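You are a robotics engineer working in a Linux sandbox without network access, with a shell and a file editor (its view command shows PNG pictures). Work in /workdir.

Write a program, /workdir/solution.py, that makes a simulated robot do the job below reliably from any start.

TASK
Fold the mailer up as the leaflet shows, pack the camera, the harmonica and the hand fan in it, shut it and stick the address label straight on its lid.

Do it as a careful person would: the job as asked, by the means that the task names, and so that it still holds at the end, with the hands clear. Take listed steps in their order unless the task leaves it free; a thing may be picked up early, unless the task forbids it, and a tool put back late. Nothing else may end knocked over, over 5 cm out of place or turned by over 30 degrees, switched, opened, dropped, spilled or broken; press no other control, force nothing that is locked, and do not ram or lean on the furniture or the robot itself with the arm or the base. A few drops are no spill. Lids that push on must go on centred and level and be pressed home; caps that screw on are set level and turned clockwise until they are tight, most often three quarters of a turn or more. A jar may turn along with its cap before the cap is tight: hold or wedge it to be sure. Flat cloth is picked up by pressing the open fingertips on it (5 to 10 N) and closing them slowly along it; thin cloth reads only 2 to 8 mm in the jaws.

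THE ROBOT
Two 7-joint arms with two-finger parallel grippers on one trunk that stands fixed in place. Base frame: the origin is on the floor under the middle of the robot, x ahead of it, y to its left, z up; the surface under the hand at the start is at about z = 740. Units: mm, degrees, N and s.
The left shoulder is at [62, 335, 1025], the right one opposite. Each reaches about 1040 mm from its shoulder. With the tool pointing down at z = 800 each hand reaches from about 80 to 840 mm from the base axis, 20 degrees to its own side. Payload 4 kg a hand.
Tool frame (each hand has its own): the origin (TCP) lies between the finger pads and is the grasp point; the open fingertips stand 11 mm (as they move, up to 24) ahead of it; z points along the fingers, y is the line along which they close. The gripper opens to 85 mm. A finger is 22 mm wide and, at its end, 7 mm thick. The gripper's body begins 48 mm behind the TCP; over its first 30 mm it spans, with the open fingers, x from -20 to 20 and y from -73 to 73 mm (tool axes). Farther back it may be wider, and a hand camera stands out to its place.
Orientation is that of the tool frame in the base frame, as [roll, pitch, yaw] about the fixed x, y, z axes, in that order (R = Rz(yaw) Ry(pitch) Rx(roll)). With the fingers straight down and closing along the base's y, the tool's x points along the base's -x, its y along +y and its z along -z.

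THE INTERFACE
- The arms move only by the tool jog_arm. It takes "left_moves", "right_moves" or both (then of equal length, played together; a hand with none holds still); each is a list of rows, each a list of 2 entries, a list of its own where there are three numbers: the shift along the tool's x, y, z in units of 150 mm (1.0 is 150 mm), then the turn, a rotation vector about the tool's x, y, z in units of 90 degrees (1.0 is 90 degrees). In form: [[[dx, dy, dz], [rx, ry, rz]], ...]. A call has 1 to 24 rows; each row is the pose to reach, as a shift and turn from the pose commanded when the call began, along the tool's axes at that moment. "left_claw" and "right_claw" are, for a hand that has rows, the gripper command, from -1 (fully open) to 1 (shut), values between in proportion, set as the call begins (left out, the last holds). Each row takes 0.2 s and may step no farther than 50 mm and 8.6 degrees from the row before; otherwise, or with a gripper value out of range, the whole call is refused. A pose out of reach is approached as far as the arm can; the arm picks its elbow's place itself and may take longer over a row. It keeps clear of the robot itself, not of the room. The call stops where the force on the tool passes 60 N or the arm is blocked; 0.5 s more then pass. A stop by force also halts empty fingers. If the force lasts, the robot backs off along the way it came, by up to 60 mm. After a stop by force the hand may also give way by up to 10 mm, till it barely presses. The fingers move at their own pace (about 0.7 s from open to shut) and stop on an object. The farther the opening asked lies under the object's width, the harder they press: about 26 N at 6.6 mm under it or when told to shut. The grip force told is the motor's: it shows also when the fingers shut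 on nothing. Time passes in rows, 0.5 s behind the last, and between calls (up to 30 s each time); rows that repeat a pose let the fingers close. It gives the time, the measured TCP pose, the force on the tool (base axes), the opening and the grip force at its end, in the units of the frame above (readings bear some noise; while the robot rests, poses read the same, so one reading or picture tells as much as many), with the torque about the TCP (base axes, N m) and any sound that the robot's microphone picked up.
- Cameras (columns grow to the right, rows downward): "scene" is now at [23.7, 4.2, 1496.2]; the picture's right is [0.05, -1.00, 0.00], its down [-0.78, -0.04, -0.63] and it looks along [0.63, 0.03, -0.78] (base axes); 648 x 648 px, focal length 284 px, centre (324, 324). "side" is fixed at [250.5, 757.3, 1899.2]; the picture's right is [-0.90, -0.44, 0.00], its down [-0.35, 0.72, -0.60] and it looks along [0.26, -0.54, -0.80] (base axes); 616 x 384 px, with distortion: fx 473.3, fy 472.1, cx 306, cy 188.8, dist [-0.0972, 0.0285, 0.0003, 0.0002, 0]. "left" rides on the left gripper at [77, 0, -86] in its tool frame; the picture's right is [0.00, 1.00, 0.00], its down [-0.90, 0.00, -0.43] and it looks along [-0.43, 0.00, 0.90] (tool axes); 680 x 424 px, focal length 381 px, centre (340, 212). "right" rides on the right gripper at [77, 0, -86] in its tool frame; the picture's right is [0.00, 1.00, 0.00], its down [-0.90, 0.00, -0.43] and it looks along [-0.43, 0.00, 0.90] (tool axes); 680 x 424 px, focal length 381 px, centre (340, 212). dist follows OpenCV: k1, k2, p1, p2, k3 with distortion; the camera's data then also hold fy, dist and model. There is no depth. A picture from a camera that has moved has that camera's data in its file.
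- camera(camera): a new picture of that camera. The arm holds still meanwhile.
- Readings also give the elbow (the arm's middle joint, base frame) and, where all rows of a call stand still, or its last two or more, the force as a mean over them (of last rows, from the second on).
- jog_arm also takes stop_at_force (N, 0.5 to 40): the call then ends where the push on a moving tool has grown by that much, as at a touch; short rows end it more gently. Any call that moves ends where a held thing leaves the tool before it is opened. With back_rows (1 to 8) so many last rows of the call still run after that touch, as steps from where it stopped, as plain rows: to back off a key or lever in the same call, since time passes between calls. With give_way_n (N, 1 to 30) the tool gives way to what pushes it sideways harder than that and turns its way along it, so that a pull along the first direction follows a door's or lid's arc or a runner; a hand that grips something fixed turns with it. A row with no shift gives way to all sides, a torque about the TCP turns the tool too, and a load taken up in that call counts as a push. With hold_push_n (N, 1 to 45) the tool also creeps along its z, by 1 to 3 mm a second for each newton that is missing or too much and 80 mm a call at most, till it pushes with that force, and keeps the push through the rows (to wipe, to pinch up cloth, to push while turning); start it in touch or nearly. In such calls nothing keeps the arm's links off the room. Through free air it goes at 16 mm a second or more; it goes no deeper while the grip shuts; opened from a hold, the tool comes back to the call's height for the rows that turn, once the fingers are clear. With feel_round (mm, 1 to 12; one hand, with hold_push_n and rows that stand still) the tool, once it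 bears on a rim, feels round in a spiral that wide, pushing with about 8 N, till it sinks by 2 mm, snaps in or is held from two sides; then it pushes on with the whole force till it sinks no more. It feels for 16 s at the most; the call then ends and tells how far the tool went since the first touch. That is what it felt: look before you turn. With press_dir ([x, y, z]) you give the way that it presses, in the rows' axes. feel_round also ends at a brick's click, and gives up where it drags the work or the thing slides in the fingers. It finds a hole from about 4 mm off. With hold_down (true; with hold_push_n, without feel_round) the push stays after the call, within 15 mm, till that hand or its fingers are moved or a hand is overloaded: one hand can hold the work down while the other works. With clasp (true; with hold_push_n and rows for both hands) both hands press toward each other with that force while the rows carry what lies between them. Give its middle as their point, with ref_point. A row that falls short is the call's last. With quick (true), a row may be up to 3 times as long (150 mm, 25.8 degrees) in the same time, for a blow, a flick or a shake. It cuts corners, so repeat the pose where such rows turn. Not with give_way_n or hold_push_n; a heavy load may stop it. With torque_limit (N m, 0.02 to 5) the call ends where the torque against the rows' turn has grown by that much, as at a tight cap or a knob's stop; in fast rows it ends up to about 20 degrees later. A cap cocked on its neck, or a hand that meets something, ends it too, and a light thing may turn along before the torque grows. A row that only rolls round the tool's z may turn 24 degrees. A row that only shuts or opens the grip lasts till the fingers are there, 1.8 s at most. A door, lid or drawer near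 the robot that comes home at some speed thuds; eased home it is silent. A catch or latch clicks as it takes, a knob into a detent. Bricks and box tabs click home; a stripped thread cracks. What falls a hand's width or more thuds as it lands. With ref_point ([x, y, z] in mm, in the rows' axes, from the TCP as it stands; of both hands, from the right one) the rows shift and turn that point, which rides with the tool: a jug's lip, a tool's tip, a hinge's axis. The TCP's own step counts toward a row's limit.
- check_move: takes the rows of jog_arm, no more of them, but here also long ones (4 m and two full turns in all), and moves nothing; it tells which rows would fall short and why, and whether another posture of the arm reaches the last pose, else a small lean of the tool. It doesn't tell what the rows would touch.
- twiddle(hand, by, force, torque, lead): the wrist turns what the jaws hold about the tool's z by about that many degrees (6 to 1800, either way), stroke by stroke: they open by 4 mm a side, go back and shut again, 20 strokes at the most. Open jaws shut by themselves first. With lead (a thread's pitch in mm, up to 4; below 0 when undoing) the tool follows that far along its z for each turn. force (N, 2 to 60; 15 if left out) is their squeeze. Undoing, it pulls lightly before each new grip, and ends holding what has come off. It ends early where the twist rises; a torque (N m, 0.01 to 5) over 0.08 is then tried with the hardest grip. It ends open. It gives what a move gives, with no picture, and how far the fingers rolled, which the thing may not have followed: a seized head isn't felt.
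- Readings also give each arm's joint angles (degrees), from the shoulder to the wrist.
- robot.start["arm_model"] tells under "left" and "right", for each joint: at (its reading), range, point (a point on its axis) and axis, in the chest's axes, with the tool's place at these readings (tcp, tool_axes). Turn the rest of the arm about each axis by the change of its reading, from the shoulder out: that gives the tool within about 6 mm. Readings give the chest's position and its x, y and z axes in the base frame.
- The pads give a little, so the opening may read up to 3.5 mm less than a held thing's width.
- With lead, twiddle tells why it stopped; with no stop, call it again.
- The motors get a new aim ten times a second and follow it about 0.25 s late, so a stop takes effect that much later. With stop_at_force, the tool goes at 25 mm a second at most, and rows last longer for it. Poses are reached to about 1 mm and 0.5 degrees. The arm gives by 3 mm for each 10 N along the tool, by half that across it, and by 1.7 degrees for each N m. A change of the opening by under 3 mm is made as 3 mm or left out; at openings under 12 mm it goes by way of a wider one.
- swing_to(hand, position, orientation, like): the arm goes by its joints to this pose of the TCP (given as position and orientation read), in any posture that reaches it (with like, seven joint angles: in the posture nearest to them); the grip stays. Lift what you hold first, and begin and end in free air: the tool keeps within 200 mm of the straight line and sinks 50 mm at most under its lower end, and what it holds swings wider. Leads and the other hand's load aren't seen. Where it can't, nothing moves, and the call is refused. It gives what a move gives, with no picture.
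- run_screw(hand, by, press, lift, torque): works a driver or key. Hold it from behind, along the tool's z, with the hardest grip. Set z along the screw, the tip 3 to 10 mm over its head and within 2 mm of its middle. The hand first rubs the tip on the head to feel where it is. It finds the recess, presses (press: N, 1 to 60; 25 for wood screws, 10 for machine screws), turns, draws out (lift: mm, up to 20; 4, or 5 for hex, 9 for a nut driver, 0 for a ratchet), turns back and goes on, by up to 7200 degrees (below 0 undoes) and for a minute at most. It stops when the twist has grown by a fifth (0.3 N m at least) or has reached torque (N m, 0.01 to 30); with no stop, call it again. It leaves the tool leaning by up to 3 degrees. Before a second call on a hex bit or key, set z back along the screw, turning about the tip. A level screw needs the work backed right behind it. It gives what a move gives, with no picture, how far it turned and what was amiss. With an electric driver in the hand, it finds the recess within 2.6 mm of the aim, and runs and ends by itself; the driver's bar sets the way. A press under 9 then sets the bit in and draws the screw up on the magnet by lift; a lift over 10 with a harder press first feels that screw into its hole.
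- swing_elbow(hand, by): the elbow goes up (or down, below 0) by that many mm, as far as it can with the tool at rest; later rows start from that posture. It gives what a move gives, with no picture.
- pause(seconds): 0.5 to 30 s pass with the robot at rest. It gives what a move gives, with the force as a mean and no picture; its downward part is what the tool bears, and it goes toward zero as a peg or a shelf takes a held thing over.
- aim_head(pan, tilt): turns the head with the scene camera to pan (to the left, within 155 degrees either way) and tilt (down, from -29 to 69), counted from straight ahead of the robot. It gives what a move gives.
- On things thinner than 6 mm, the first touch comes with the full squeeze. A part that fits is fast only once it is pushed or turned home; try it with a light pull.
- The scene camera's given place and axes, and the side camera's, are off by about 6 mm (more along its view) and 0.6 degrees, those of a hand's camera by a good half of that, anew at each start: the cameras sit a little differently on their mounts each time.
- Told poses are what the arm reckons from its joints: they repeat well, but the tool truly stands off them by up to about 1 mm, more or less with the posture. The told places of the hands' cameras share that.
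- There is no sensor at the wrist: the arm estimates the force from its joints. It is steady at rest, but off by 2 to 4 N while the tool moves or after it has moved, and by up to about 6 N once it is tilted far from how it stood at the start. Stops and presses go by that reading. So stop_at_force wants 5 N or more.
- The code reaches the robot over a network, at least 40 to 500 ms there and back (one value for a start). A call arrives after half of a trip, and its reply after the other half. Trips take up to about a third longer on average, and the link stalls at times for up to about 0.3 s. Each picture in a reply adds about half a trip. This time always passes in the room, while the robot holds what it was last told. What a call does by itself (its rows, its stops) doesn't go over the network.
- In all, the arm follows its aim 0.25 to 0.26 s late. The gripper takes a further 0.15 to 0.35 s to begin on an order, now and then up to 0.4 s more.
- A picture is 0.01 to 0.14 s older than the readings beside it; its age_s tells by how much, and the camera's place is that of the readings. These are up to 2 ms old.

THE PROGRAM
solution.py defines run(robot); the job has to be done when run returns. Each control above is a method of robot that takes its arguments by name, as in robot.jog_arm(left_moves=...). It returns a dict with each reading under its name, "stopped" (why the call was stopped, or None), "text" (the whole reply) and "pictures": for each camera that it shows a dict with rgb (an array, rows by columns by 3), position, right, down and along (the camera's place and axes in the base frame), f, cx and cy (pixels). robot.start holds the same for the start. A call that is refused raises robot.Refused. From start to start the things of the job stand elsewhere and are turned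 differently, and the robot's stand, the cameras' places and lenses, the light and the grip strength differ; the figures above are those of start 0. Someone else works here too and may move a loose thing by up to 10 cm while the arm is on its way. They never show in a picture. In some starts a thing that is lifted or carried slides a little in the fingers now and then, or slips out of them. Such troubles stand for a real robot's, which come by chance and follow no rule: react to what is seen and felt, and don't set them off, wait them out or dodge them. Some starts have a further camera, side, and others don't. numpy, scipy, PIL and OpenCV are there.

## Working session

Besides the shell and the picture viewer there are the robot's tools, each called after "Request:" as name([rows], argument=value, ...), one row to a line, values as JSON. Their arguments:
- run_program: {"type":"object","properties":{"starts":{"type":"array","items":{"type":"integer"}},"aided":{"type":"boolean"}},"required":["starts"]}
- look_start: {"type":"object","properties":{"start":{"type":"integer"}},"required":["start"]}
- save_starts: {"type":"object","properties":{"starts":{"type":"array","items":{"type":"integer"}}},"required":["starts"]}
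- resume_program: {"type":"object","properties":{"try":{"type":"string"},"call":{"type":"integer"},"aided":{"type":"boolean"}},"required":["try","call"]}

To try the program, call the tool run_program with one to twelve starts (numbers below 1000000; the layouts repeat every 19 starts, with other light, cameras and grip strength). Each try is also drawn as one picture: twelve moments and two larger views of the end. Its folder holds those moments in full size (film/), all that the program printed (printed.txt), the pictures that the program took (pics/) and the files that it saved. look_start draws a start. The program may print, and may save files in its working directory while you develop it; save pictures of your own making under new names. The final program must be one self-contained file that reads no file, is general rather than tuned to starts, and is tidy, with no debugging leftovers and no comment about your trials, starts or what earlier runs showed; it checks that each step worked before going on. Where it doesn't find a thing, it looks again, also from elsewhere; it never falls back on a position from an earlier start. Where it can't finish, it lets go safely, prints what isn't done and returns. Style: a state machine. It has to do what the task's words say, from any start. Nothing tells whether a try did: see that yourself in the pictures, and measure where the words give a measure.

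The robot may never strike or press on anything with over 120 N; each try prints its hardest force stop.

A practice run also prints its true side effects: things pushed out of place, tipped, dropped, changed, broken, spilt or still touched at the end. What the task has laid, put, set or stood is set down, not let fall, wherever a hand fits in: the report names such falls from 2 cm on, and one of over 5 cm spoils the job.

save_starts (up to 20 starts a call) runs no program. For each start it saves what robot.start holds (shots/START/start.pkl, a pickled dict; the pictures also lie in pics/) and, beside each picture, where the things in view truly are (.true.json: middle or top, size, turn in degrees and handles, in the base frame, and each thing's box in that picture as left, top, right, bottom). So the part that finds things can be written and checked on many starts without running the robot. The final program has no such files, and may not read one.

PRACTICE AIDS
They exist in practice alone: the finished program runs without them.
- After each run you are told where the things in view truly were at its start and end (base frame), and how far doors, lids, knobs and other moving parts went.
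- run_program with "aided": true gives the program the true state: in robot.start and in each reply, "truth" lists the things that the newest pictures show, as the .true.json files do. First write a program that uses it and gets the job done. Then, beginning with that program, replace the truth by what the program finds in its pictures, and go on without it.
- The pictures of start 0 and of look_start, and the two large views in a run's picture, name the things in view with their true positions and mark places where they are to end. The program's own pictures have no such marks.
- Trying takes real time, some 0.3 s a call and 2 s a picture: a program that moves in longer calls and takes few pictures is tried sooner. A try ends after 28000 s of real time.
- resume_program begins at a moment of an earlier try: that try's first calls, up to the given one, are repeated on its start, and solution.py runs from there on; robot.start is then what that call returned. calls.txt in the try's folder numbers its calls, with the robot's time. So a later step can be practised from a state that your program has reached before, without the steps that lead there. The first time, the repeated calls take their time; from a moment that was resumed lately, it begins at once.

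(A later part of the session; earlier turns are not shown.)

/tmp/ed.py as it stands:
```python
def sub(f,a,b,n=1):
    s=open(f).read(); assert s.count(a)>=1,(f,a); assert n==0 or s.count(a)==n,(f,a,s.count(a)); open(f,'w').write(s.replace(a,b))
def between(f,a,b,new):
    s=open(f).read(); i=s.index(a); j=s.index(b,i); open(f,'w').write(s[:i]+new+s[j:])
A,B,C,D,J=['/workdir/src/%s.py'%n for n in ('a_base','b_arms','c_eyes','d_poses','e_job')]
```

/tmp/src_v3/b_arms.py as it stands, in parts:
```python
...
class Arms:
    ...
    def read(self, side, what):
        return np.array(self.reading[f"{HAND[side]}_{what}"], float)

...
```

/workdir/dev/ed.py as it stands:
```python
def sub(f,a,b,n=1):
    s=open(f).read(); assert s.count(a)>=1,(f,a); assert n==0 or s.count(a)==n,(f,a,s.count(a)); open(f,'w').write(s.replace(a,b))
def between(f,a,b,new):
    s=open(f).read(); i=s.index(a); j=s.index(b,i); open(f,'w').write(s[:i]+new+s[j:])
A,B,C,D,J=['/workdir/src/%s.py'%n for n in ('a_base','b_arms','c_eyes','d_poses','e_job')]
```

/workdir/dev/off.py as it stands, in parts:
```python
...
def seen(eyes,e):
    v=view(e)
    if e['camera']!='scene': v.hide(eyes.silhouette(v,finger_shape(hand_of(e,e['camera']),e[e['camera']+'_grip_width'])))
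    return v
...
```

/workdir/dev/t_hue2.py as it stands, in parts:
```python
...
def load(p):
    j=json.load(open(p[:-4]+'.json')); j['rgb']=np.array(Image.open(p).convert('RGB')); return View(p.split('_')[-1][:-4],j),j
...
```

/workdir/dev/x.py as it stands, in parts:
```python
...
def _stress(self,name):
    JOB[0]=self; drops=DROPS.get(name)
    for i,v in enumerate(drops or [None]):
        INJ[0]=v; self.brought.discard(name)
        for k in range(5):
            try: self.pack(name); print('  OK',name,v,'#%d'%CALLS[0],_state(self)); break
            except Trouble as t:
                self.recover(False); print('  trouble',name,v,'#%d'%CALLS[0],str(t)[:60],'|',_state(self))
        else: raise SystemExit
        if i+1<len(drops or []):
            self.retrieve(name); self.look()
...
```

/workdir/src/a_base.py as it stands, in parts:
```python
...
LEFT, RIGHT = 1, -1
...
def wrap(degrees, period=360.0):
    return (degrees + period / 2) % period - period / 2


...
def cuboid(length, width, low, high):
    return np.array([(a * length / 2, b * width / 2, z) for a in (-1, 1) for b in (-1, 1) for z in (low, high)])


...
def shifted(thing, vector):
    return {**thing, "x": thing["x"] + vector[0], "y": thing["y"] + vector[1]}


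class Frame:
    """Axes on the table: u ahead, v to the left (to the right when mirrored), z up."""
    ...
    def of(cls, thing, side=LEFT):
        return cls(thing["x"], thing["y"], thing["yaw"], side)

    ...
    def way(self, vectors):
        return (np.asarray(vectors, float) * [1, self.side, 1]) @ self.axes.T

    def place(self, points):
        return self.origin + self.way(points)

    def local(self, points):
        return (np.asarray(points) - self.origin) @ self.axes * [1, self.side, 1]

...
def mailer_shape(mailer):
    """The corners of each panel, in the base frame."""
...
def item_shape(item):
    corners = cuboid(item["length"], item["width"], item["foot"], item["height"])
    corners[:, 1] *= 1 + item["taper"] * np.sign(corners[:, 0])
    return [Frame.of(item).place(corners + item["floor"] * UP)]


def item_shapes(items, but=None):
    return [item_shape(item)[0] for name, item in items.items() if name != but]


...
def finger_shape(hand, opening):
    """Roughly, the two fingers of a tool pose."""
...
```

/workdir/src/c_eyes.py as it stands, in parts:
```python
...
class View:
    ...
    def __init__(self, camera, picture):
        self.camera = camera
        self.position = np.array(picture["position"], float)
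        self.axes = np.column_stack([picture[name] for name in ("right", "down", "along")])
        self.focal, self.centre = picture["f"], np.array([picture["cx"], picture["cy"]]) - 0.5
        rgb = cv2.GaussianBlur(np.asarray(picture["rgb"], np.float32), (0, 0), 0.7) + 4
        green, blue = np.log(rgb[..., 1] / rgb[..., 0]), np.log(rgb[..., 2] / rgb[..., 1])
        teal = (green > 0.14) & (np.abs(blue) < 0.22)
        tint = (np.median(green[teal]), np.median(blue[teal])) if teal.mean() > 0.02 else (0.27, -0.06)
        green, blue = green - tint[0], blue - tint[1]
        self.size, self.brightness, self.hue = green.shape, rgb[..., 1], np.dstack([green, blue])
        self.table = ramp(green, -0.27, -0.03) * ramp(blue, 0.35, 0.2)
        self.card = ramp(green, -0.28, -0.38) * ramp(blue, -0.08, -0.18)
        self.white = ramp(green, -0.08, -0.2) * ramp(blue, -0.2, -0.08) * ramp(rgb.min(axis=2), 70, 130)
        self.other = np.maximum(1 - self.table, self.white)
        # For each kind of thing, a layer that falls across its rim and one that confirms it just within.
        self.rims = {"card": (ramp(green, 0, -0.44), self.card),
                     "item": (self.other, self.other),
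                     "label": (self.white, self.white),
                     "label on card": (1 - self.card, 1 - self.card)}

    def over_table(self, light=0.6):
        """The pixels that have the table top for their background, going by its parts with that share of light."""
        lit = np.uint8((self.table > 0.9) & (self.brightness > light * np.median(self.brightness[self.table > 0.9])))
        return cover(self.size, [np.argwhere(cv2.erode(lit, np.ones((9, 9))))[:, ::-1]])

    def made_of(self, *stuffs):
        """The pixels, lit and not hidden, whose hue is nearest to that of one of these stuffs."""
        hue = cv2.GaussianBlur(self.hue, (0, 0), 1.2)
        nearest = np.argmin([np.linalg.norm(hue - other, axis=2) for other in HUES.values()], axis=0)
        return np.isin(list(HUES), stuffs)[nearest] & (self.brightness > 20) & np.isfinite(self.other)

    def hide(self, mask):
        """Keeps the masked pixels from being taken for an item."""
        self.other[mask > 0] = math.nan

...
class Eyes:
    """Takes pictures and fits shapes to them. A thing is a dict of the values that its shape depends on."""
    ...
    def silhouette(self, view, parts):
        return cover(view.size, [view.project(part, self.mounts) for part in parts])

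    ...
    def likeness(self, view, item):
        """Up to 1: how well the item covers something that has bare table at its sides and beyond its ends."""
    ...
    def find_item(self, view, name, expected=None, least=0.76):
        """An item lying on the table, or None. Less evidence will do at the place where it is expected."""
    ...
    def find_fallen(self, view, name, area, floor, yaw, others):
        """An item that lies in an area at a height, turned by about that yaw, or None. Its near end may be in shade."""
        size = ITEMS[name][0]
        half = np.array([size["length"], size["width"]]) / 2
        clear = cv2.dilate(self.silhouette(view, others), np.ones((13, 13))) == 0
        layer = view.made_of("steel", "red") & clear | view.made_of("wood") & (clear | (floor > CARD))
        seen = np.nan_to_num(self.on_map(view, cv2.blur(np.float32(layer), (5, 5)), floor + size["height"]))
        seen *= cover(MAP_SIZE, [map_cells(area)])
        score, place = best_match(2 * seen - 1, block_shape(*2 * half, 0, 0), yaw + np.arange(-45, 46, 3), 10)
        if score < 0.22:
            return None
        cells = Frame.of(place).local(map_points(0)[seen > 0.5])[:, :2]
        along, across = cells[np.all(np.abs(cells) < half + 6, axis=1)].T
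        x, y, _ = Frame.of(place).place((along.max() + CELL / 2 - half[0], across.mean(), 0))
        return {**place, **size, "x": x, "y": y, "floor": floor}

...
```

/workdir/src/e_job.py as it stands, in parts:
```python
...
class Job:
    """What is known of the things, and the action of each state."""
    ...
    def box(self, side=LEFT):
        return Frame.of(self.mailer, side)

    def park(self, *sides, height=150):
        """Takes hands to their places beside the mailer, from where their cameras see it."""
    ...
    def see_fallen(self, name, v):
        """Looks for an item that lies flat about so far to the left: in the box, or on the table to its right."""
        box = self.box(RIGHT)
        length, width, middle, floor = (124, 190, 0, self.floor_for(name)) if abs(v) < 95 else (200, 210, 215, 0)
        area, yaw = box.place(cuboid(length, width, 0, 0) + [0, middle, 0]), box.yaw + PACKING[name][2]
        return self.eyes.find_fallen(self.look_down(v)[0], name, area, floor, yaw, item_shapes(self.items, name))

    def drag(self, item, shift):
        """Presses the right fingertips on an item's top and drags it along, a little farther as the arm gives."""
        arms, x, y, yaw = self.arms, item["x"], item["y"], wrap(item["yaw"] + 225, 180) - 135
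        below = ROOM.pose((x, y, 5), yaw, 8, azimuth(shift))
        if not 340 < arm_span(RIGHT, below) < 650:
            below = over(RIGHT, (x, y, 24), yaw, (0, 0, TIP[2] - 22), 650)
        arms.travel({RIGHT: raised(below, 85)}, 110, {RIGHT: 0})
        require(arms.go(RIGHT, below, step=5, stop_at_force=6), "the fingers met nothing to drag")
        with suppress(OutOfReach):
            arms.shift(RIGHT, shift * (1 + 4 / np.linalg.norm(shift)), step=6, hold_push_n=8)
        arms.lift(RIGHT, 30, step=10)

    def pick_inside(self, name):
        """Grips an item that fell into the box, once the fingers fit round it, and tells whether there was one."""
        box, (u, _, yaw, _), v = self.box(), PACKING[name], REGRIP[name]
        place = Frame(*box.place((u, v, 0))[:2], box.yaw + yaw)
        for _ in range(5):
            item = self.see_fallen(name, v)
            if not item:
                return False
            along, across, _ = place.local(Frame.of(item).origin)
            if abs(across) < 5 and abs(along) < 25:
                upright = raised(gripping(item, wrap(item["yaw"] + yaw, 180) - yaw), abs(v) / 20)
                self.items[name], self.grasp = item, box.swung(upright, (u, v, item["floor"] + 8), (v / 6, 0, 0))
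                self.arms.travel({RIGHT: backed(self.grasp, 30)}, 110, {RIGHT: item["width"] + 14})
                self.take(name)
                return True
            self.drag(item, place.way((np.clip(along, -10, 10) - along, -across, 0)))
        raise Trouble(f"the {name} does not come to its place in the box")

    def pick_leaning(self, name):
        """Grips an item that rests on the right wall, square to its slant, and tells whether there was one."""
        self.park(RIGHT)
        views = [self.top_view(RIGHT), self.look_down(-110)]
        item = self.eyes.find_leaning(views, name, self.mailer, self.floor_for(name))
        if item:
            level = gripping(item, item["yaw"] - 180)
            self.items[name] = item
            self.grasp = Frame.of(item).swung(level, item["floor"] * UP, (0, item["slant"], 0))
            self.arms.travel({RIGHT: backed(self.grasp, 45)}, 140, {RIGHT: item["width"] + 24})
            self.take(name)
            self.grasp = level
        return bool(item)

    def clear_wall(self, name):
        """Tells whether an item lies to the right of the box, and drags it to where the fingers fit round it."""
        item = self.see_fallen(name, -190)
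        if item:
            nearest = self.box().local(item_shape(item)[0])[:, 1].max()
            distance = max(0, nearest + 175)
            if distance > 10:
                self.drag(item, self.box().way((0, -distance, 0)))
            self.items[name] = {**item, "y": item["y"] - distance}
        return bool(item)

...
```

```bash
cd /workdir; cat $(ls -d runs/137_*)/out.txt | grep -v "^  #" | sed 's/ fan\[[34][0-9][0-9].*//; s/ err.*//' | cut -c1-150
```

```text
pack the camera #244 t526
  trouble camera -122 #268 injected | era[-4, -27, 13] y-1 t180
    drag [ -5. -26.] -3 by [-0. 36.]
      -> era[-4, 2, 13] y0 t180
    drag [-5.  3.] 3 by [-0.  7.]
      -> era[-4, 9, 13] y0 t180
  OK camera -122 #318 era[3, 25, 13] y0 t180
    drag [ 3. 25.] 3 by [  0. -15.]
      -> era[2, 7, 13] y0 t180
  trouble camera -108 #370 injected | era[-7, -53, 13] y1 t0
    drag [ -6. -51.] 3 by [-0. 61.]
      -> era[-4, 9, 13] y1 t0
  OK camera -108 #411 era[4, 23, 13] y0 t0
    drag [ 2. 23.] -3 by [  0. -13.]
      -> era[4, 11, 13] y1 t0
  trouble camera -95 #463 injected | era[-14, -25, 13] y2 t180
    drag [-14. -24.] 3 by [ 8. 34.]
      -> era[-6, 3, 13] y3 t180
    drag [-6.  4.] 3 by [0. 6.]
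      -> era[-7, 5, 13] y3 t180
  OK camera -95 #513 era[5, 25, 13] y0 t180
    drag [ 6. 26.] -3 by [ -0. -16.]
      -> era[5, 7, 13] y0 t180
  trouble camera -80 #566 injected | era[-6, -59, 13] y0 t0
    drag [ -7. -57.] 3 by [ 1. 67.]
      -> era[-4, 10, 13] y0 t0
  OK camera -80 #607 era[4, 24, 13] y1 t0
    drag [ 5. 23.] -3 by [ -0. -13.]
      -> era[4, 11, 13] y2 t0
  trouble camera -60 #659 injected | era[-5, -41, 13] y0 t0
    drag [ -4. -40.] -3 by [ 0. 50.]
      -> era[-4, 10, 13] y0 t0
  OK camera -60 #701 era[3, 25, 13] y0 t0
pack the harmonica #703 t1307
  trouble harmonica -125 #727 injected | era[3, 25, 13] y0 t0 ica[-6, -60, 17] y0 t90
    drag [ -5. -60.] 3 by [ 0. 14.]
      -> era[3, 25, 13] y0 t0 ica[-5, -50, 17] y0 t90
  OK harmonica -125 #769 era[3, 26, 13] y0 t0 ica[6, -32, 17] y0 t90
    drag [  7. -32.] -3 by [ -0. -14.]
      -> era[3, 26, 13] y0 t0 ica[7, -42, 17] y-4 t90
  trouble harmonica -110 #821 injected | era[3, 25, 13] y0 t0 ica[-8, -66, 17] y1 t90
    drag [ -9. -65.] 3 by [ 3. 19.]
      -> era[3, 25, 13] y0 t0 ica[-5, -52, 17] y-5 t90
    drag [ -6. -52.] 3 by [0. 6.]
      -> era[3, 25, 13] y0 t0 ica[-6, -52, 17] y-5 t90
    drag [ -6. -52.] 3 by [0. 6.]
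      -> era[3, 25, 13] y0 t0 ica[-7, -48, 17] y-6 t90
  OK harmonica -110 #878 era[3, 25, 13] y0 t0 ica[5, -34, 17] y0 t90
    drag [  7. -33.] 3 by [ -0. -13.]
      -> era[3, 25, 13] y0 t0 ica[5, -47, 17] y0 t90
  trouble harmonica -98 #930 injected | era[3, 26, 13] y0 t0 ica[-9, -82, 17] y0 t90
  trouble harmonica -98 #992 the harmonica was not found | era[3, 26, 13] y0 t0 ica[-9, -82, 17] y0 t90
  trouble harmonica -98 #1054 the harmonica was not found | era[3, 26, 13] y0 t0 ica[-9, -82, 17] y0 t90
  trouble harmonica -98 #1116 the harmonica was not found | era[3, 26, 13] y0 t0 ica[-9, -82, 17] y0 t90
  trouble harmonica -98 #1178 the harmonica was not found | era[3, 26, 13] y0 t0 ica[-9, -83, 17] y0 t90
```

```bash
cd /workdir; python3 - <<'E'
import sys; sys.argv=['x']
src=open('/workdir/dev/t_edge.py').read().split("if __name__")[0]; exec(src)
d='/workdir/runs/137_start2027'
fs=sorted(glob.glob(d+'/pics/*_right.json'),key=lambda f:int(os.path.basename(f).split('_')[0]))
fs=[f for f in fs if (lambda j:j['along'][2]<-0.995 and abs(j['position'][2]-1020)<3 and abs(j['position'][1]+38)<12)(json.load(open(f)))]
print([os.path.basename(f) for f in fs])
rows=[]
for f in (fs[0],fs[-1]):
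    v,j=load(f[:-5]+'.png'); o=[j['rgb'],np.uint8(255*(j['rgb']/255.)**0.5)]
    im=np.zeros(v.size+(3,),np.uint8)
    for s,c in (('table',(0,90,90)),('card',(220,180,100)),('shade',(90,60,20)),('steel',(200,200,255)),('red',(255,0,0)),('wood',(255,0,255))): im[v.made_of(s)]=c
    rows.append(np.hstack([x[40:360,200:500] for x in o+[im]]))
Image.fromarray(np.vstack(rows)).save('/workdir/v/a.png')
E
```

```text
['781_right.json', '823_right.json', '875_right.json', '932_right.json', '984_right.json', '1047_right.json', '1109_right.json', '1171_right.json']
```

View /workdir/v/a.png

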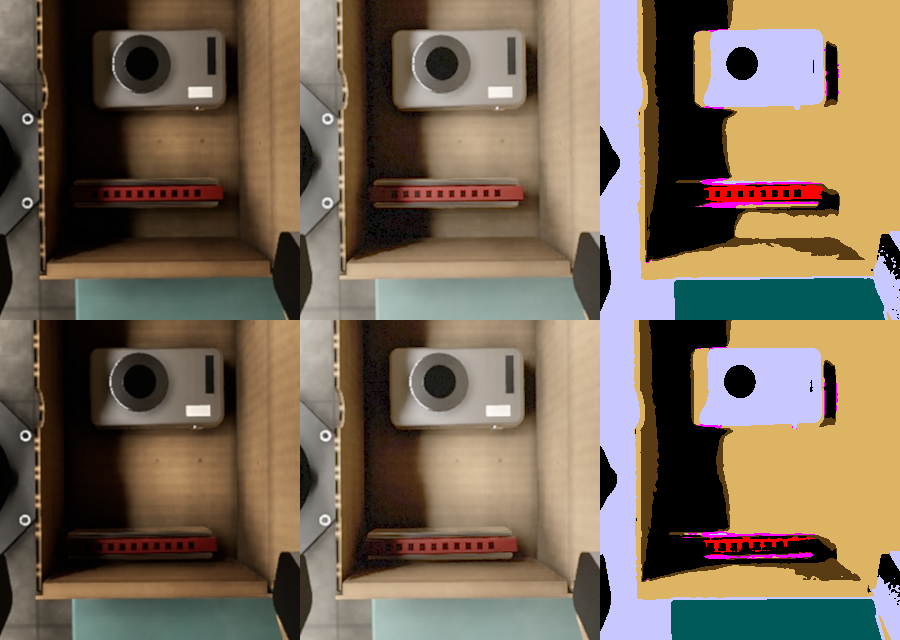

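```bash
cd /workdir; cat > /tmp/e.py <<'E'
exec(open('/workdir/dev/ed.py').read())
sub(C,'green.shape, rgb[..., 1], np.dstack','green.shape, rgb[..., :2].mean(axis=2), np.dstack')
sub(C,'(self.brightness > 20)','(self.brightness > 23)')
E
cat > dev/t_in.py <<'E'
import sys; sys.argv=['x']
exec(open('/workdir/dev/t_edge.py').read().split("if __name__")[0])
d='/workdir/runs/137_start2027'
c=pickle.load(open(sorted(glob.glob(d+'/ck_*.pkl'))[-1],'rb')); e=Eyes(None); e.mounts=c['mounts']; m=c['job']['mailer']; box=Frame.of(m,RIGHT)
_bm=best_match; S=[0]
def best_match(*a):
    r=_bm(*a); S[0]=r[0]; return r
fs=sorted(glob.glob(d+'/pics/*_right.json'),key=lambda f:int(os.path.basename(f).split('_')[0]))
for name,y in (('harmonica',-38),('camera',18)):
  for f in [f for f in fs if (lambda j:j['along'][2]<-0.995 and abs(j['position'][2]-1020)<3 and abs(j['position'][1]-y)<12)(json.load(open(f)))][:6]:
    v,j=load(f[:-5]+'.png')
    r=e.find_fallen(v,name,box.place(cuboid(124,190,0,0)),3,0,item_shapes(c['job']['items'],name) if name=='harmonica' else [])
    print(name[:3],os.path.basename(f)[:4],'%.2f'%S[0],r and (Frame.of(m).local([r['x'],r['y'],740]).round()[:2].tolist(),round(r['yaw'])),end=' | ')
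print()
E
python3 dev/t_in.py; python3 /tmp/e.py; python3 dev/t_in.py
```

```text
har 781_ 0.31 ([-5.0, -59.0], -3) | har 823_ 0.36 ([7.0, -34.0], -3) | har 875_ 0.26 ([-9.0, -68.0], 3) | har 932_ 0.35 ([7.0, -38.0], 3) | har 984_ 0.13 None | har 1047 0.11 None | cam 318_ 0.72 ([-7.0, -30.0], -3) | cam 327_ 0.74 ([-8.0, -2.0], 3) | cam 369_ 0.78 ([0.0, 21.0], 3) | cam 422_ 0.58 ([-8.0, -54.0], 3) | cam 464_ 0.68 ([0.0, 20.0], -3) | cam 516_ 0.65 ([-15.0, -25.0], 3) | 
har 781_ 0.38 ([-5.0, -60.0], -3) | har 823_ 0.45 ([7.0, -35.0], -3) | har 875_ 0.37 ([-5.0, -69.0], 3) | har 932_ 0.44 ([7.0, -38.0], 3) | har 984_ 0.32 ([-9.0, -88.0], 3) | har 1047 0.30 ([-9.0, -86.0], -3) | cam 318_ 0.72 ([-7.0, -30.0], -3) | cam 327_ 0.74 ([-8.0, -2.0], 3) | cam 369_ 0.78 ([0.0, 21.0], 3) | cam 422_ 0.57 ([-8.0, -55.0], 3) | cam 464_ 0.67 ([0.0, 20.0], -3) | cam 516_ 0.65 ([-15.0, -25.0], 3) | 
```

```bash
cd /workdir; cat > /tmp/e.py <<'E'
exec(open('/workdir/dev/ed.py').read())
sub(J,'''        arms, x, y, yaw = self.arms, item["x"], item["y"], wrap(item["yaw"] + 225, 180) - 135
''','''        arms, way, yaw = self.arms, shift / np.linalg.norm(shift), wrap(item["yaw"] + 225, 180) - 135
        x, y, _ = Frame.of(item).origin + 5 * way
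''')
sub(J,'shift * (1 + 4 / np.linalg.norm(shift))','shift + 4 * way')
E
python3 /tmp/e.py; cp dev/drops.py dev/x.py; cat >> dev/x.py <<'E'
DROPS={'harmonica':[None,-85,-60,-20],'hand fan':[-160,-135,-60]}
_init0=Job.__init__
E
python3 - <<'E'
s=open('/workdir/dev/x.py').read().replace("INJ[0]=v; self.brought.discard(name)","INJ[0]=v\n        if v is not None: self.brought.discard(name)\n        else: self.brought.add(name)")
open('/workdir/dev/x.py','w').write(s)
E
python3 dev/lg.py 137_start2027 926 934 "" | cut -c1-100
python3 - <<'E'
# a checkpoint at the moment after the harmonica's drop against the wall
import pickle,json,glob,numpy as np
from scipy.spatial.transform import Rotation
d='/workdir/runs/137_start2027'; c=pickle.load(open(sorted(glob.glob(d+'/ck_*.pkl'))[-1],'rb')); print(c['state'],c['calls'])
L=[x for x in map(json.loads,open(d+'/log.jsonl')) if x['n']<=930]
r=[x for x in L if 'right_position' in x][-1]; lk=[x for x in L if x['control']=='look'][-1]
c['calls']=930; c['aim']={s:(np.array(r[n+'_position']),Rotation.from_euler('xyz',r[n+'_orientation'],degrees=True).as_matrix()) for s,n in((1,'left'),(-1,'right'))}
c['job']['mailer']={(tuple(k) if isinstance(k,list) else k):v for k,v in lk['after']}
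pickle.dump(c,open(d+'/ck_0930.pkl','wb'))
E
python3 dev/b.py 137_start2027 "pack the harmonica" 1 x=x stop="fold the right wing"; tail -1 runs/137_start2027/calls.txt; head -1 runs/137_start2027/calls.txt
```

```text
926 jog M(-1 -0 1 0) 
927 jog L(-27 215 300) w0.0 f(1 -0 -1) R(-25 -214 300) w0.0 f(2 1 1) M(-1 -0 1 0) 
933 jog R(-11 -217 158) w85.2 f(2 2 1) M(-1 -0 1 0) 
pack the harmonica 703
resume 137_start2027 call 930 pack the harmonica
1180 2081.3 s camera
1 1.9 s jog_arm
```

```bash
cd /workdir; sed -n 925,936p runs/137_start2027/calls.txt | tr '\n' ';'; python3 -c "
import json
print([(x['n'],x['control'],x.get('t')) for x in map(json.loads,open('runs/137_start2027/log.jsonl')) if 926<=x['n']<=933])"
```

```text
925 1687.5 s swing_to;926 1688.9 s jog_arm;927 1691.8 s jog_arm;928 1692.1 s camera;929 1692.6 s camera;930 1693.0 s camera;931 1694.6 s camera;932 1695.0 s camera;933 1699.8 s jog_arm;934 1700.1 s camera;935 1702.4 s jog_arm;936 1702.8 s camera;[(926, 'jog_arm', 1688.9), (927, 'jog_arm', 1691.8), (928, 'camera', None), (929, 'camera', None), (930, 'camera', None), (930, 'look', None), (931, 'camera', None), (932, 'camera', None), (933, 'jog_arm', 1699.8)]
```

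Request:
resume_program(try="137_start2027", call=930, aided=true)

```text
start 2027: the program ran to its end; ended at 2827 s after 680 calls; force stops 0; side effects: left harmonica was dropped, not set down; harmonica was let fall 9 cm into its place; picture: runs/138_start2027/film.png
truly, at the start (base frame, mm): mailer middle [505.0, -29.0, 741.0], turned -90.0 degrees; camera middle [814.0, -415.0, 750.0], turned 115.0 degrees; mailer inside top [509.0, -29.0, 743.0], turned -90.0 degrees; harmonica middle [621.0, -341.0, 749.0], turned -19.0 degrees; hand fan middle [853.0, -231.0, 748.0], turned -142.0 degrees; address label middle [713.0, 365.0, 815.0], turned -94.0 degrees; mailer left inner wall middle [507.0, 184.0, 741.0], turned to 0.0 degrees (shut 90.0, open 0.0); mailer left wall top middle [506.0, 147.0, 741.0], turned to 0.0 degrees (shut 90.0, open 0.0); mailer left outer wall middle [506.0, 109.0, 741.0], turned to 0.0 degrees (shut 90.0, open 0.0); mailer left back ear middle [603.0, 99.0, 741.0], turned to 0.0 degrees (shut 90.0, open 0.0); mailer left front ear middle [409.0, 100.0, 741.0], turned to -0.0 degrees (shut 90.0, open 0.0); mailer right inner wall middle [504.0, -242.0, 741.0], turned to 0.0 degrees (shut 90.0, open 0.0); mailer right wall top middle [504.0, -205.0, 741.0], turned to 0.0 degrees (shut 90.0, open 0.0); mailer left lid wing middle [702.0, 87.0, 741.0], turned to 0.0 degrees (shut 90.0, open 0.0); mailer right outer wall middle [505.0, -167.0, 741.0], turned to 0.0 degrees (shut 90.0, open 0.0); mailer back wall middle [604.0, -30.0, 741.0], turned to -0.0 degrees (shut 90.0, open 0.0)
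truly, at the end (base frame, mm): mailer middle [693.0, -126.0, 741.0], turned -66.0 degrees; camera middle [698.0, -98.0, 753.0], turned -154.0 degrees; mailer inside top [697.0, -124.0, 743.0], turned -66.0 degrees; harmonica middle [718.0, -154.0, 752.0], turned 25.0 degrees; hand fan middle [465.0, -170.0, 748.0], turned -1.0 degrees; address label middle [713.0, 365.0, 815.0], turned -94.0 degrees
truly, parts that move: mailer left inner wall turns from 90 (shut) to 0 (open) degrees: 0 at the start, 0 to 90 on the way, 90 at the end; mailer left wall top turns from 90 (shut) to 0 (open) degrees: 0 at the start, 0 to 89.6 on the way, 89.4 at the end; mailer left outer wall turns from 90 (shut) to 0 (open) degrees: 0 at the start, 0 to 89.6 on the way, 89.6 at the end; mailer left back ear turns from 90 (shut) to 0 (open) degrees: 0 at the start, 0 to 89.6 on the way, 89.6 at the end; mailer left front ear turns from 90 (shut) to 0 (open) degrees: -0 at the start, -0 to 89.6 on the way, 89.6 at the end; mailer right inner wall turns from 90 (shut) to 0 (open) degrees: 0 at the start, 0 to 88.9 on the way, 88.7 at the end; mailer right wall top turns from 90 (shut) to 0 (open) degrees: 0 at the start, 0 to 91.1 on the way, 90.7 at the end; mailer left lid wing turns from 90 (shut) to 0 (open) degrees: 0 at the start, 0 to 0.8 on the way, 0.7 at the end
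solution.py:697: RuntimeWarning: Mean of empty slice
  return np.nanmean(seen[:, :len(body)]) - np.nanmean(seen[:, len(body):])
  #1608 [306 -5 0.1] err -387 121 -24 lid=28 Rwing=8
  trouble hand fan -160 #1608 the fingers met nothing to drag | era[392, -94, 13] y25 t0 ica[412, -150, 12] y24 t180 fan[159, -166, 8] y-1 t0
FAILS []
```

```bash
cd /workdir; cat $(ls -d runs/138_*)/out.txt | grep -v "^  #" | sed 's/ fan\[[34][0-9][0-9].*//; s/era\[[^]]*\] y-\?[0-9]* t0 //' | cut -c1-150
```

```text
pack the harmonica #930 t1693
    drag [ -9. -82.] -3 by [ 3. 36.]
      -> ica[-7, -68, 12] y-3 t180
    drag [-13. -66.] -3 by [ 7. 20.]
      -> ica[0, -46, 12] y-3 t180
  OK harmonica None #978 ica[5, -35, 12] y0 t180
    drag [ -1. -35.] 3 by [ -0. -11.]
      -> ica[4, -45, 12] y3 t180
  trouble harmonica -85 #1030 injected | ica[-8, -46, 12] y0 t180
  OK harmonica -85 #1063 ica[4, -35, 12] y0 t180
    drag [ -1. -35.] 3 by [ -0. -11.]
      -> ica[7, -47, 12] y-3 t180
  trouble harmonica -60 #1115 injected | ica[-7, -37, 12] y0 t180
    drag [ -9. -38.] 3 by [ 3. -8.]
      -> ica[-2, -44, 12] y0 t180
  OK harmonica -60 #1156 ica[7, -35, 12] y0 t180
    drag [ -1. -36.] 3 by [ -0. -10.]
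      -> ica[5, -46, 12] y4 t180
  trouble harmonica -20 #1208 injected | ica[-4, -36, 12] y-1 t180
    drag [ -9. -36.] -3 by [  3. -10.]
      -> ica[1, -46, 12] y-5 t180
  OK harmonica -20 #1249 ica[4, -36, 12] y0 t180
pack the hand fan #1251 t2217
  trouble hand fan -160 #1275 injected | ica[5, -36, 12] y0 t180 fan[-24, -169, 8] y13 t0
    leaning None
  trouble hand fan -160 #1535 the hand fan does not stay where it was seen | ica[401, -160, 12] y25 t180 fan[148, -177, 8] y0 t0
    leaning None
    drag [51. -9.] 90 by [-59.   0.]
  trouble hand fan -160 #1560 the fingers met nothing to drag | ica[409, -157, 12] y25 t180 fan[156, -174, 8] y0 t0
    leaning None
    drag [ 50. -10.] 90 by [-58.   0.]
  trouble hand fan -160 #1584 the fingers met nothing to drag | ica[411, -154, 12] y24 t180 fan[158, -170, 8] y-1 t0
    leaning None
    drag [ 48. -10.] 90 by [-56.  -0.]
  trouble hand fan -160 #1608 the fingers met nothing to drag | ica[412, -150, 12] y24 t180 fan[159, -166, 8] y-1 t0
```

```bash
cd /workdir; python3 - <<'E'
import json,numpy as np
L=list(map(json.loads,open('runs/138_start2027/log.jsonl')))
last=None; k=0
for x in L:
    if x['n']<1272 or x['control']=='look': continue
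    T={t['name']:t for t in x.get('truth',[])}
    m=T.get('mailer'); f=T.get('hand fan')
    moved=m and last is not None and np.linalg.norm(np.array(m['centre'])-last)>2
    if m: last=np.array(m['centre'])
    if (x['n']<1300 and x['control']!='camera') or moved:
        k+=1
        if k<34: print(x['n'],x['control'][:3],np.round(x.get('right_position',[])).astype(int).tolist(),np.round(x.get('right_orientation',[])).astype(int).tolist(),'w',x.get('right_grip_width'),'M',m and np.round(m['centre'][:2]).tolist(),'F',f and np.round(f['centre'][:2]).tolist(),(x.get('stopped') or '')[:40])
E
```

```text
1272 jog [462, -223, 1058] [140, 0, 180] w 0.0 M [485.0, 8.0] F [461.0, -161.0] 
1279 jog [477, -135, 908] [180, -25, 90] w 85.2 M [485.0, 8.0] F [461.0, -161.0] 
1281 jog [476, -214, 908] [180, -25, 89] w 85.2 M [485.0, 8.0] F [461.0, -161.0] 
1283 jog [477, -24, 907] [180, -25, 89] w 85.2 M [485.0, 8.0] F [461.0, -161.0] 
1285 jog [832, -218, 890] [170, -16, 40] w 85.2 M [666.0, -115.0] F [465.0, -170.0] 
1287 jog [831, -218, 1020] [170, -16, 40] w 85.2 M [693.0, -126.0] F [465.0, -170.0] 
1288 jog [706, -198, 1033] [176, 7, 160] w 85.2 M [693.0, -126.0] F [465.0, -170.0] 
1290 jog [440, -291, 1051] [-180, -1, 160] w 85.2 M [693.0, -126.0] F [465.0, -170.0] 
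1292 jog [644, -291, 1050] [180, 0, 160] w 85.2 M [693.0, -126.0] F [465.0, -170.0] 
1294 jog [367, -290, 1064] [-175, -12, 159] w 85.2 M [693.0, -126.0] F [465.0, -170.0] 
1296 jog [435, -80, 1050] [180, 0, 160] w 85.2 M [693.0, -126.0] F [465.0, -170.0] 
1298 jog [635, -85, 1046] [179, 2, 160] w 85.2 M [693.0, -126.0] F [465.0, -170.0] 
```

```bash
cd /workdir; cat > /tmp/e.py <<'E'
exec(open('/workdir/dev/ed.py').read())
sub(J,'''            if not item:
                return False
            along, across''','''            if not item:
                self.park(RIGHT, height=300)
                return False
            along, across''')
sub(C,'yaw + np.arange(-45, 46, 3)','yaw + np.arange(-90, 90, 3)')
sub(C,'''"""An item that lies in an area at a height, turned by about that yaw, or None. Its near end may be in shade."""''',
 '''"""An item that lies in an area at a height, or None. Its end toward that yaw is lit, the other maybe not."""''')
sub(C,'''return np.nanmean(seen[:, :len(body)]) - np.nanmean(seen[:, len(body):])''','''return np.subtract(*map(np.mean, np.hsplit(np.nan_to_num(seen, nan=0.2), [len(body)])))''')
E
python3 /tmp/e.py; python3 dev/t_in.py; grep -n "def find_leaning" -A 20 src/c_eyes.py
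python3 - <<'E'
import pickle,json,glob,numpy as np
from scipy.spatial.transform import Rotation
d='/workdir/runs/138_start2027'; c=pickle.load(open(sorted(glob.glob(d+'/ck_*.pkl'))[-1],'rb')); print(c['state'],c['calls'])
L=[x for x in map(json.loads,open(d+'/log.jsonl')) if x['n']<=1275]
r=[x for x in L if 'right_position' in x][-1]; lk=[x for x in L if x['control']=='look'][-1]; print(r['n'],r['t'])
c['calls']=1275; c['aim']={s:(np.array(r[n+'_position']),Rotation.from_euler('xyz',r[n+'_orientation'],degrees=True).as_matrix()) for s,n in((1,'left'),(-1,'right'))}
c['job']['mailer']={(tuple(k) if isinstance(k,list) else k):v for k,v in lk['after']}
pickle.dump(c,open(d+'/ck_1275.pkl','wb'))
E
sed -n 1271,1277p runs/138_start2027/calls.txt | tr '\n' ';'
```

```text
har 781_ 0.38 ([-5.0, -55.0], -3) | har 823_ 0.45 ([7.0, -30.0], -3) | har 875_ 0.37 ([-5.0, -64.0], 3) | har 932_ 0.44 ([6.0, -33.0], 3) | har 984_ 0.33 ([-9.0, -83.0], 3) | har 1047 0.30 ([-9.0, -82.0], -3) | cam 318_ 0.72 ([-7.0, -26.0], -3) | cam 327_ 0.74 ([-8.0, 3.0], 3) | cam 369_ 0.78 ([0.0, 26.0], 3) | cam 422_ 0.57 ([-8.0, -50.0], 3) | cam 464_ 0.67 ([0.0, 25.0], -3) | cam 516_ 0.65 ([-16.0, -20.0], 3) | 
272:    def find_leaning(self, views, name, mailer, floor):
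273-        """A wooden item that rests on the right wall's top, or None. Each view comes with the mailer's pixels."""
274-        size = ITEMS[name][0]
275-        layers = {view: np.where(cv2.dilate(box, np.ones((9, 9))) > 0, view.made_of("wood", "red"), view.other)
276-                  for view, box in views}
277-        body, rim = (along_rectangle(size["length"] + more, size["width"] + more, 8) for more in (-9, 26))
278-        probes = np.vstack([body, rim]) + UP * size["height"] / 2
279-
280-        def merit(item):
281-            points = Frame.of(item).place(probes @ turn([0, item["slant"], 0]).T + item["floor"] * UP)[None]
282-            seen = np.vstack([sample(layer, view.project(points, self.mounts)) for view, layer in layers.items()])
283-            return np.subtract(*map(np.mean, np.hsplit(np.nan_to_num(seen, nan=0.2), [len(body)])))
284-
285-        best = max((across_wall(mailer, size, floor, u, inward, skew) for u in range(-52, 41, 4)
286-                    for inward in range(-120, 121, 6) for skew in range(-32, 33, 4)), key=merit)
287-        return best if merit(best) > 0.4 and best["floor"] > floor else None
288-
289-    def calibrate(self, views, mailer):
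290-        """Finds how the cameras sit on their mounts, from views of the flat mailer, and gives its true place."""
291-        spreads = {name: 4.0 if name[1] < 3 else 0.4 for name in self.mounts}
292-        spreads.update({name: 1.7 * spread for name, spread in spreads.items() if name[0] == "scene"})
pack the hand fan 1251
1272 2261.2
1271 2258.2 s jog_arm;1272 2261.2 s jog_arm;1273 2261.5 s camera;1274 2262.0 s camera;1275 2262.4 s camera;1276 2263.9 s camera;1277 2264.4 s camera;
```

```bash
cd /workdir; cat > /tmp/e.py <<'E'
exec(open('/workdir/dev/ed.py').read())
sub(C,'''            return np.subtract(*map(np.mean, np.hsplit(np.nan_to_num(seen, nan=0.2), [len(body)])))
''','''            inner, outer = (np.nansum(part) / max(1, np.isfinite(part).sum()) for part in np.hsplit(seen, [len(body)]))
            return inner - outer
''')
s=open('/workdir/dev/x.py').read().replace("'hand fan':[-160,-135,-60]","'hand fan':[None,-150,-135,-60,-215]"); open('/workdir/dev/x.py','w').write(s)
E
python3 /tmp/e.py; awk 'length>120' src/*.py; python3 dev/b.py 138_start2027 "pack the hand fan" 1 x=x stop="fold the right wing"
```

```text
resume 138_start2027 call 1275 pack the hand fan
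```

Request:
resume_program(try="138_start2027", call=1275, aided=true)

```text
start 2027: the program ran to its end; ended at 2781 s after 361 calls; force stops 0; side effects: left harmonica was dropped, not set down; left fan was dropped, not set down; harmonica was let fall 9 cm into its place; hand fan was let fall 10 cm into its place; picture: runs/139_start2027/film.png
truly, at the start (base frame, mm): mailer middle [505.0, -29.0, 741.0], turned -90.0 degrees; camera middle [814.0, -415.0, 750.0], turned 115.0 degrees; mailer inside top [509.0, -29.0, 743.0], turned -90.0 degrees; harmonica middle [621.0, -341.0, 749.0], turned -19.0 degrees; hand fan middle [853.0, -231.0, 748.0], turned -142.0 degrees; address label middle [713.0, 365.0, 815.0], turned -94.0 degrees; mailer left inner wall middle [507.0, 184.0, 741.0], turned to 0.0 degrees (shut 90.0, open 0.0); mailer left wall top middle [506.0, 147.0, 741.0], turned to 0.0 degrees (shut 90.0, open 0.0); mailer left outer wall middle [506.0, 109.0, 741.0], turned to 0.0 degrees (shut 90.0, open 0.0); mailer left back ear middle [603.0, 99.0, 741.0], turned to 0.0 degrees (shut 90.0, open 0.0); mailer left front ear middle [409.0, 100.0, 741.0], turned to -0.0 degrees (shut 90.0, open 0.0); mailer right inner wall middle [504.0, -242.0, 741.0], turned to 0.0 degrees (shut 90.0, open 0.0); mailer right wall top middle [504.0, -205.0, 741.0], turned to 0.0 degrees (shut 90.0, open 0.0); mailer left lid wing middle [702.0, 87.0, 741.0], turned to 0.0 degrees (shut 90.0, open 0.0); mailer right outer wall middle [505.0, -167.0, 741.0], turned to 0.0 degrees (shut 90.0, open 0.0); mailer back wall middle [604.0, -30.0, 741.0], turned to -0.0 degrees (shut 90.0, open 0.0)
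truly, at the end (base frame, mm): mailer middle [485.0, 8.0, 741.0], turned -90.0 degrees; camera middle [489.0, 33.0, 753.0], turned -180.0 degrees; mailer inside top [489.0, 8.0, 743.0], turned -90.0 degrees; harmonica middle [490.0, -28.0, 752.0], turned 0.0 degrees; hand fan middle [461.0, -184.0, 748.0], turned 8.0 degrees; address label middle [713.0, 365.0, 815.0], turned -94.0 degrees; mailer right lid wing middle [560.0, -110.0, 873.0], turned to 5.4 degrees (shut 90.0, open 0.0); mailer left lid wing middle [564.0, 125.0, 872.0], turned to 0.7 degrees (shut 90.0, open 0.0); mailer tuck flap middle [584.0, 7.0, 962.0], turned to -0.7 degrees (shut 90.0, open 0.0); mailer right wall top middle [484.0, -92.0, 810.0], turned to 90.8 degrees (shut 90.0, open 0.0); mailer left wall top middle [486.0, 108.0, 811.0], turned to 89.5 degrees (shut 90.0, open 0.0); mailer right outer wall middle [484.0, -96.0, 776.0], turned to 89.6 degrees (shut 90.0, open 0.0); mailer left outer wall middle [486.0, 111.0, 776.0], turned to 89.6 degrees (shut 90.0, open 0.0); mailer right inner wall middle [484.0, -88.0, 776.0], turned to 88.6 degrees (shut 90.0, open 0.0); mailer lid middle [563.0, 7.0, 871.0], turned to -12.2 degrees (shut 90.0, open 0.0); mailer left inner wall middle [486.0, 104.0, 777.0], turned to 89.9 degrees (shut 90.0, open 0.0)
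truly, parts that move: mailer left inner wall turns from 90 (shut) to 0 (open) degrees: 0 at the start, 0 to 89.9 on the way, 89.9 at the end; mailer left wall top turns from 90 (shut) to 0 (open) degrees: 0 at the start, 0 to 89.5 on the way, 89.5 at the end; mailer left outer wall turns from 90 (shut) to 0 (open) degrees: 0 at the start, 0 to 89.6 on the way, 89.6 at the end; mailer left back ear turns from 90 (shut) to 0 (open) degrees: 0 at the start, 0 to 89.6 on the way, 89.6 at the end; mailer left front ear turns from 90 (shut) to 0 (open) degrees: -0 at the start, -0 to -0 on the way, -0 at the end; mailer right inner wall turns from 90 (shut) to 0 (open) degrees: 0 at the start, 0 to 88.6 on the way, 88.6 at the end; mailer right wall top turns from 90 (shut) to 0 (open) degrees: 0 at the start, 0 to 91 on the way, 90.8 at the end; mailer left lid wing turns from 90 (shut) to 0 (open) degrees: 0 at the start, 0 to 0.7 on the way, 0.7 at the end
  #1634 [486 8 -0.3] err 1 -0 -0 lid=-13 Rwing=5
  trouble hand fan None #1634 the hand fan does not stay where it was seen | era[3, 25, 13] y0 t0 ica[5, -36, 12] y0 t180 fan[-24, -192, 8] y8 t0
FAILS []
```

```bash
cd /workdir; cat $(ls -d runs/139_*)/out.txt | sed 's/era\[.*t[0-9]* fan/fan/; s/ err.*//' | cut -c1-120
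```

```text
pack the hand fan #1275 t2262
    leaning None
    drag [ -23. -168.] 12 by [ -0. -37.]
      -> fan[-24, -179, 8] y12 t0
  #1368 [486 8 -0.3]
  trouble hand fan None #1368 the hand fan does not stay where it was seen | fan[-24, -179, 8] y12 t0
    leaning None
    drag [ -23. -179.] 12 by [ -0. -26.]
      -> fan[-24, -189, 8] y10 t0
  #1463 [486 8 -0.3]
  trouble hand fan None #1463 the hand fan does not stay where it was seen | fan[-24, -189, 8] y10 t0
    leaning None
    drag [ -24. -190.] 12 by [ -0. -15.]
      -> fan[-24, -192, 8] y8 t0
  #1524 [486 8 -0.3]
  trouble hand fan None #1524 the hand fan does not stay where it was seen | fan[-24, -192, 8] y8 t0
    leaning None
  #1579 [486 8 -0.3]
  trouble hand fan None #1579 the hand fan does not stay where it was seen | fan[-24, -192, 8] y8 t0
    leaning None
  #1634 [486 8 -0.3]
  trouble hand fan None #1634 the hand fan does not stay where it was seen | fan[-24, -192, 8] y8 t0
```

```bash
cd /workdir; python3 dev/lg.py 139_start2027 1281 1296 "hand fan" | cut -c1-120; python3 - <<'E'
import sys; sys.argv=['x']
exec(open('/workdir/dev/t_edge.py').read().split("if __name__")[0])
d='/workdir/runs/139_start2027'; c=pickle.load(open('/workdir/runs/138_start2027/ck_1275.pkl','rb'))
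e=Eyes(None); e.mounts=c['mounts']; m=c['job']['mailer']; o=[]
Ls=[x for x in map(json.loads,open(d+'/log.jsonl'))]
cams=[x['n'] for x in Ls if x['control']=='camera']
fs=sorted(glob.glob(d+'/pics/*.png'),key=lambda f:int(os.path.basename(f).split('_')[0])); fs=[f for f in fs if int(os.path.basename(f).split('_')[0])>0]
print(len(cams),len(fs))
for n,f in zip(cams,fs[-len(cams):]):
    if not 1286<n<1300: continue
    r=[x for x in Ls if 'right_position' in x and x['n']<=n][-1]
    hand=(np.array(r['right_position']),Rotation.from_euler('xyz',r['right_orientation'],degrees=True).as_matrix())
    v,j=load(f); v.hide(e.silhouette(v,finger_shape(hand,r['right_grip_width']))); s=e.silhouette(v,mailer_shape(m)); v.hide((v.over_table(0.2)==0)|(s>0))
    it=e.find_item(v,'hand fan',{**c['job']['items']['hand fan'],'x':461,'y':-171,'yaw':12})
    print(n,os.path.basename(f),it and '%.0f %.0f %.0f'%(it['x'],it['y'],it['yaw']),it and [round(e.likeness(v,shifted(it,Frame.of(it).way((u,0,0)))),2) for u in (0,-20,20)])
    im=j['rgb'].copy(); im[np.isnan(v.other)]//=2; o.append(im)
Image.fromarray(np.hstack(o[:2])).resize((1020,318)).save('/workdir/v/a.png')
E
```

```text
1281 jog R(-23 -173 89) w0.0 f(2 -0 1) M(-1 0 1 0) hand fan(-24 -169 8 13) 
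1282 jog R(-21 -174 17) w0.0 f(1 0 2) M(-1 0 1 0) hand fan(-24 -169 8 13) stopped in row 16 (right hand): the force on t
1283 jog R(-22 -213 11) w0.0 f(2 3 1) M(-1 0 1 0) hand fan(-24 -179 8 12) 
1284 jog R(-21 -213 42) w0.0 f(3 2 1) M(-1 0 1 0) hand fan(-24 -179 8 12) 
1287 jog R(10 -196 131) w85.2 f(2 2 0) M(-1 0 1 0) hand fan(-24 -179 8 12) 
1289 jog R(-110 -157 298) w85.2 f(3 1 2) M(-1 0 1 0) hand fan(-24 -179 8 12) 
1291 jog R(-45 -298 295) w85.2 f(1 2 1) M(-1 0 1 0) hand fan(-24 -179 8 12) 
1293 jog R(159 -296 293) w85.2 f(2 2 2) M(-1 0 1 0) hand fan(-24 -179 8 12) 
1295 jog R(-122 -297 308) w85.2 f(2 3 1) M(-1 0 1 0) hand fan(-24 -179 8 12) 
168 169
1288 1361_right.png 460 -171 12 [0.68, -0.18, 0.59]
1290 1363_right.png None None
1292 1365_right.png None None
1294 1367_right.png None None
1296 1369_right.png None None
1298 1371_right.png None None
```

View /workdir/v/a.png

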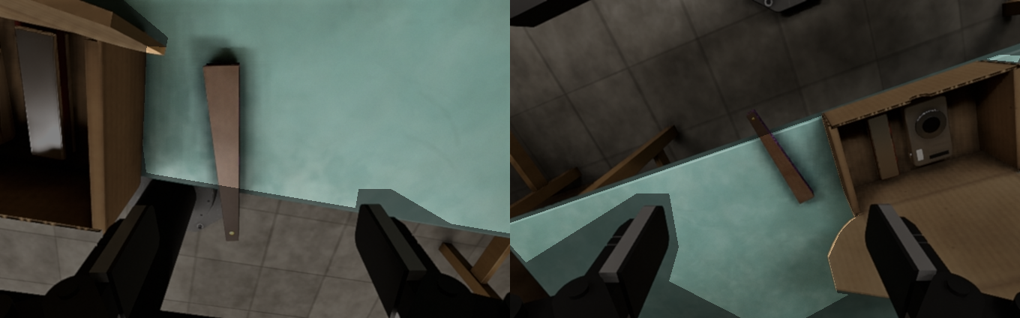

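```bash
cd /workdir; cat > /tmp/e.py <<'E'
exec(open('/workdir/dev/ed.py').read())
sub(J,'''        arms, way, yaw = self.arms, shift / np.linalg.norm(shift), wrap(item["yaw"] + 225, 180) - 135
        x, y, _ = Frame.of(item).origin + 5 * way
''','''        arms, x, y, yaw = self.arms, item["x"], item["y"], wrap(item["yaw"] + 225, 180) - 135
''')
sub(J,'shift + 4 * way','shift * (1 + 4 / np.linalg.norm(shift))')
sub(J,'''            self.drag(item, place.way((np.clip(along, -10, 10) - along, -across, 0)))
''','''            shift = place.way((np.clip(along, -10, 10) - along, -across, 0))
            self.drag(shifted(item, shift / 15), shift)
''')
between(J,'''        """Tells whether an item lies to the right of the box''','        return bool(item)\n\n    def take','''        """Tells whether an item lies to the right of the box, and drags it clear of that and of the table's edge."""
        box, item = self.box(), self.see_fallen(name, -190)
        if item:
            u, v, _ = box.local(item_shape(item)[0]).T
            shift = box.way((max(0, -55 - u.min()), min(0, -175 - v.max()), 0))
            if np.linalg.norm(shift) > 10:
                self.drag(item, shift)
            self.items[name] = shifted(item, shift)
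''')
E
python3 /tmp/e.py; awk 'length>120' src/*.py; python3 dev/b.py 138_start2027 "pack the hand fan" 1 x=x stop="fold the right wing"
```

```text
resume 138_start2027 call 1275 pack the hand fan
```

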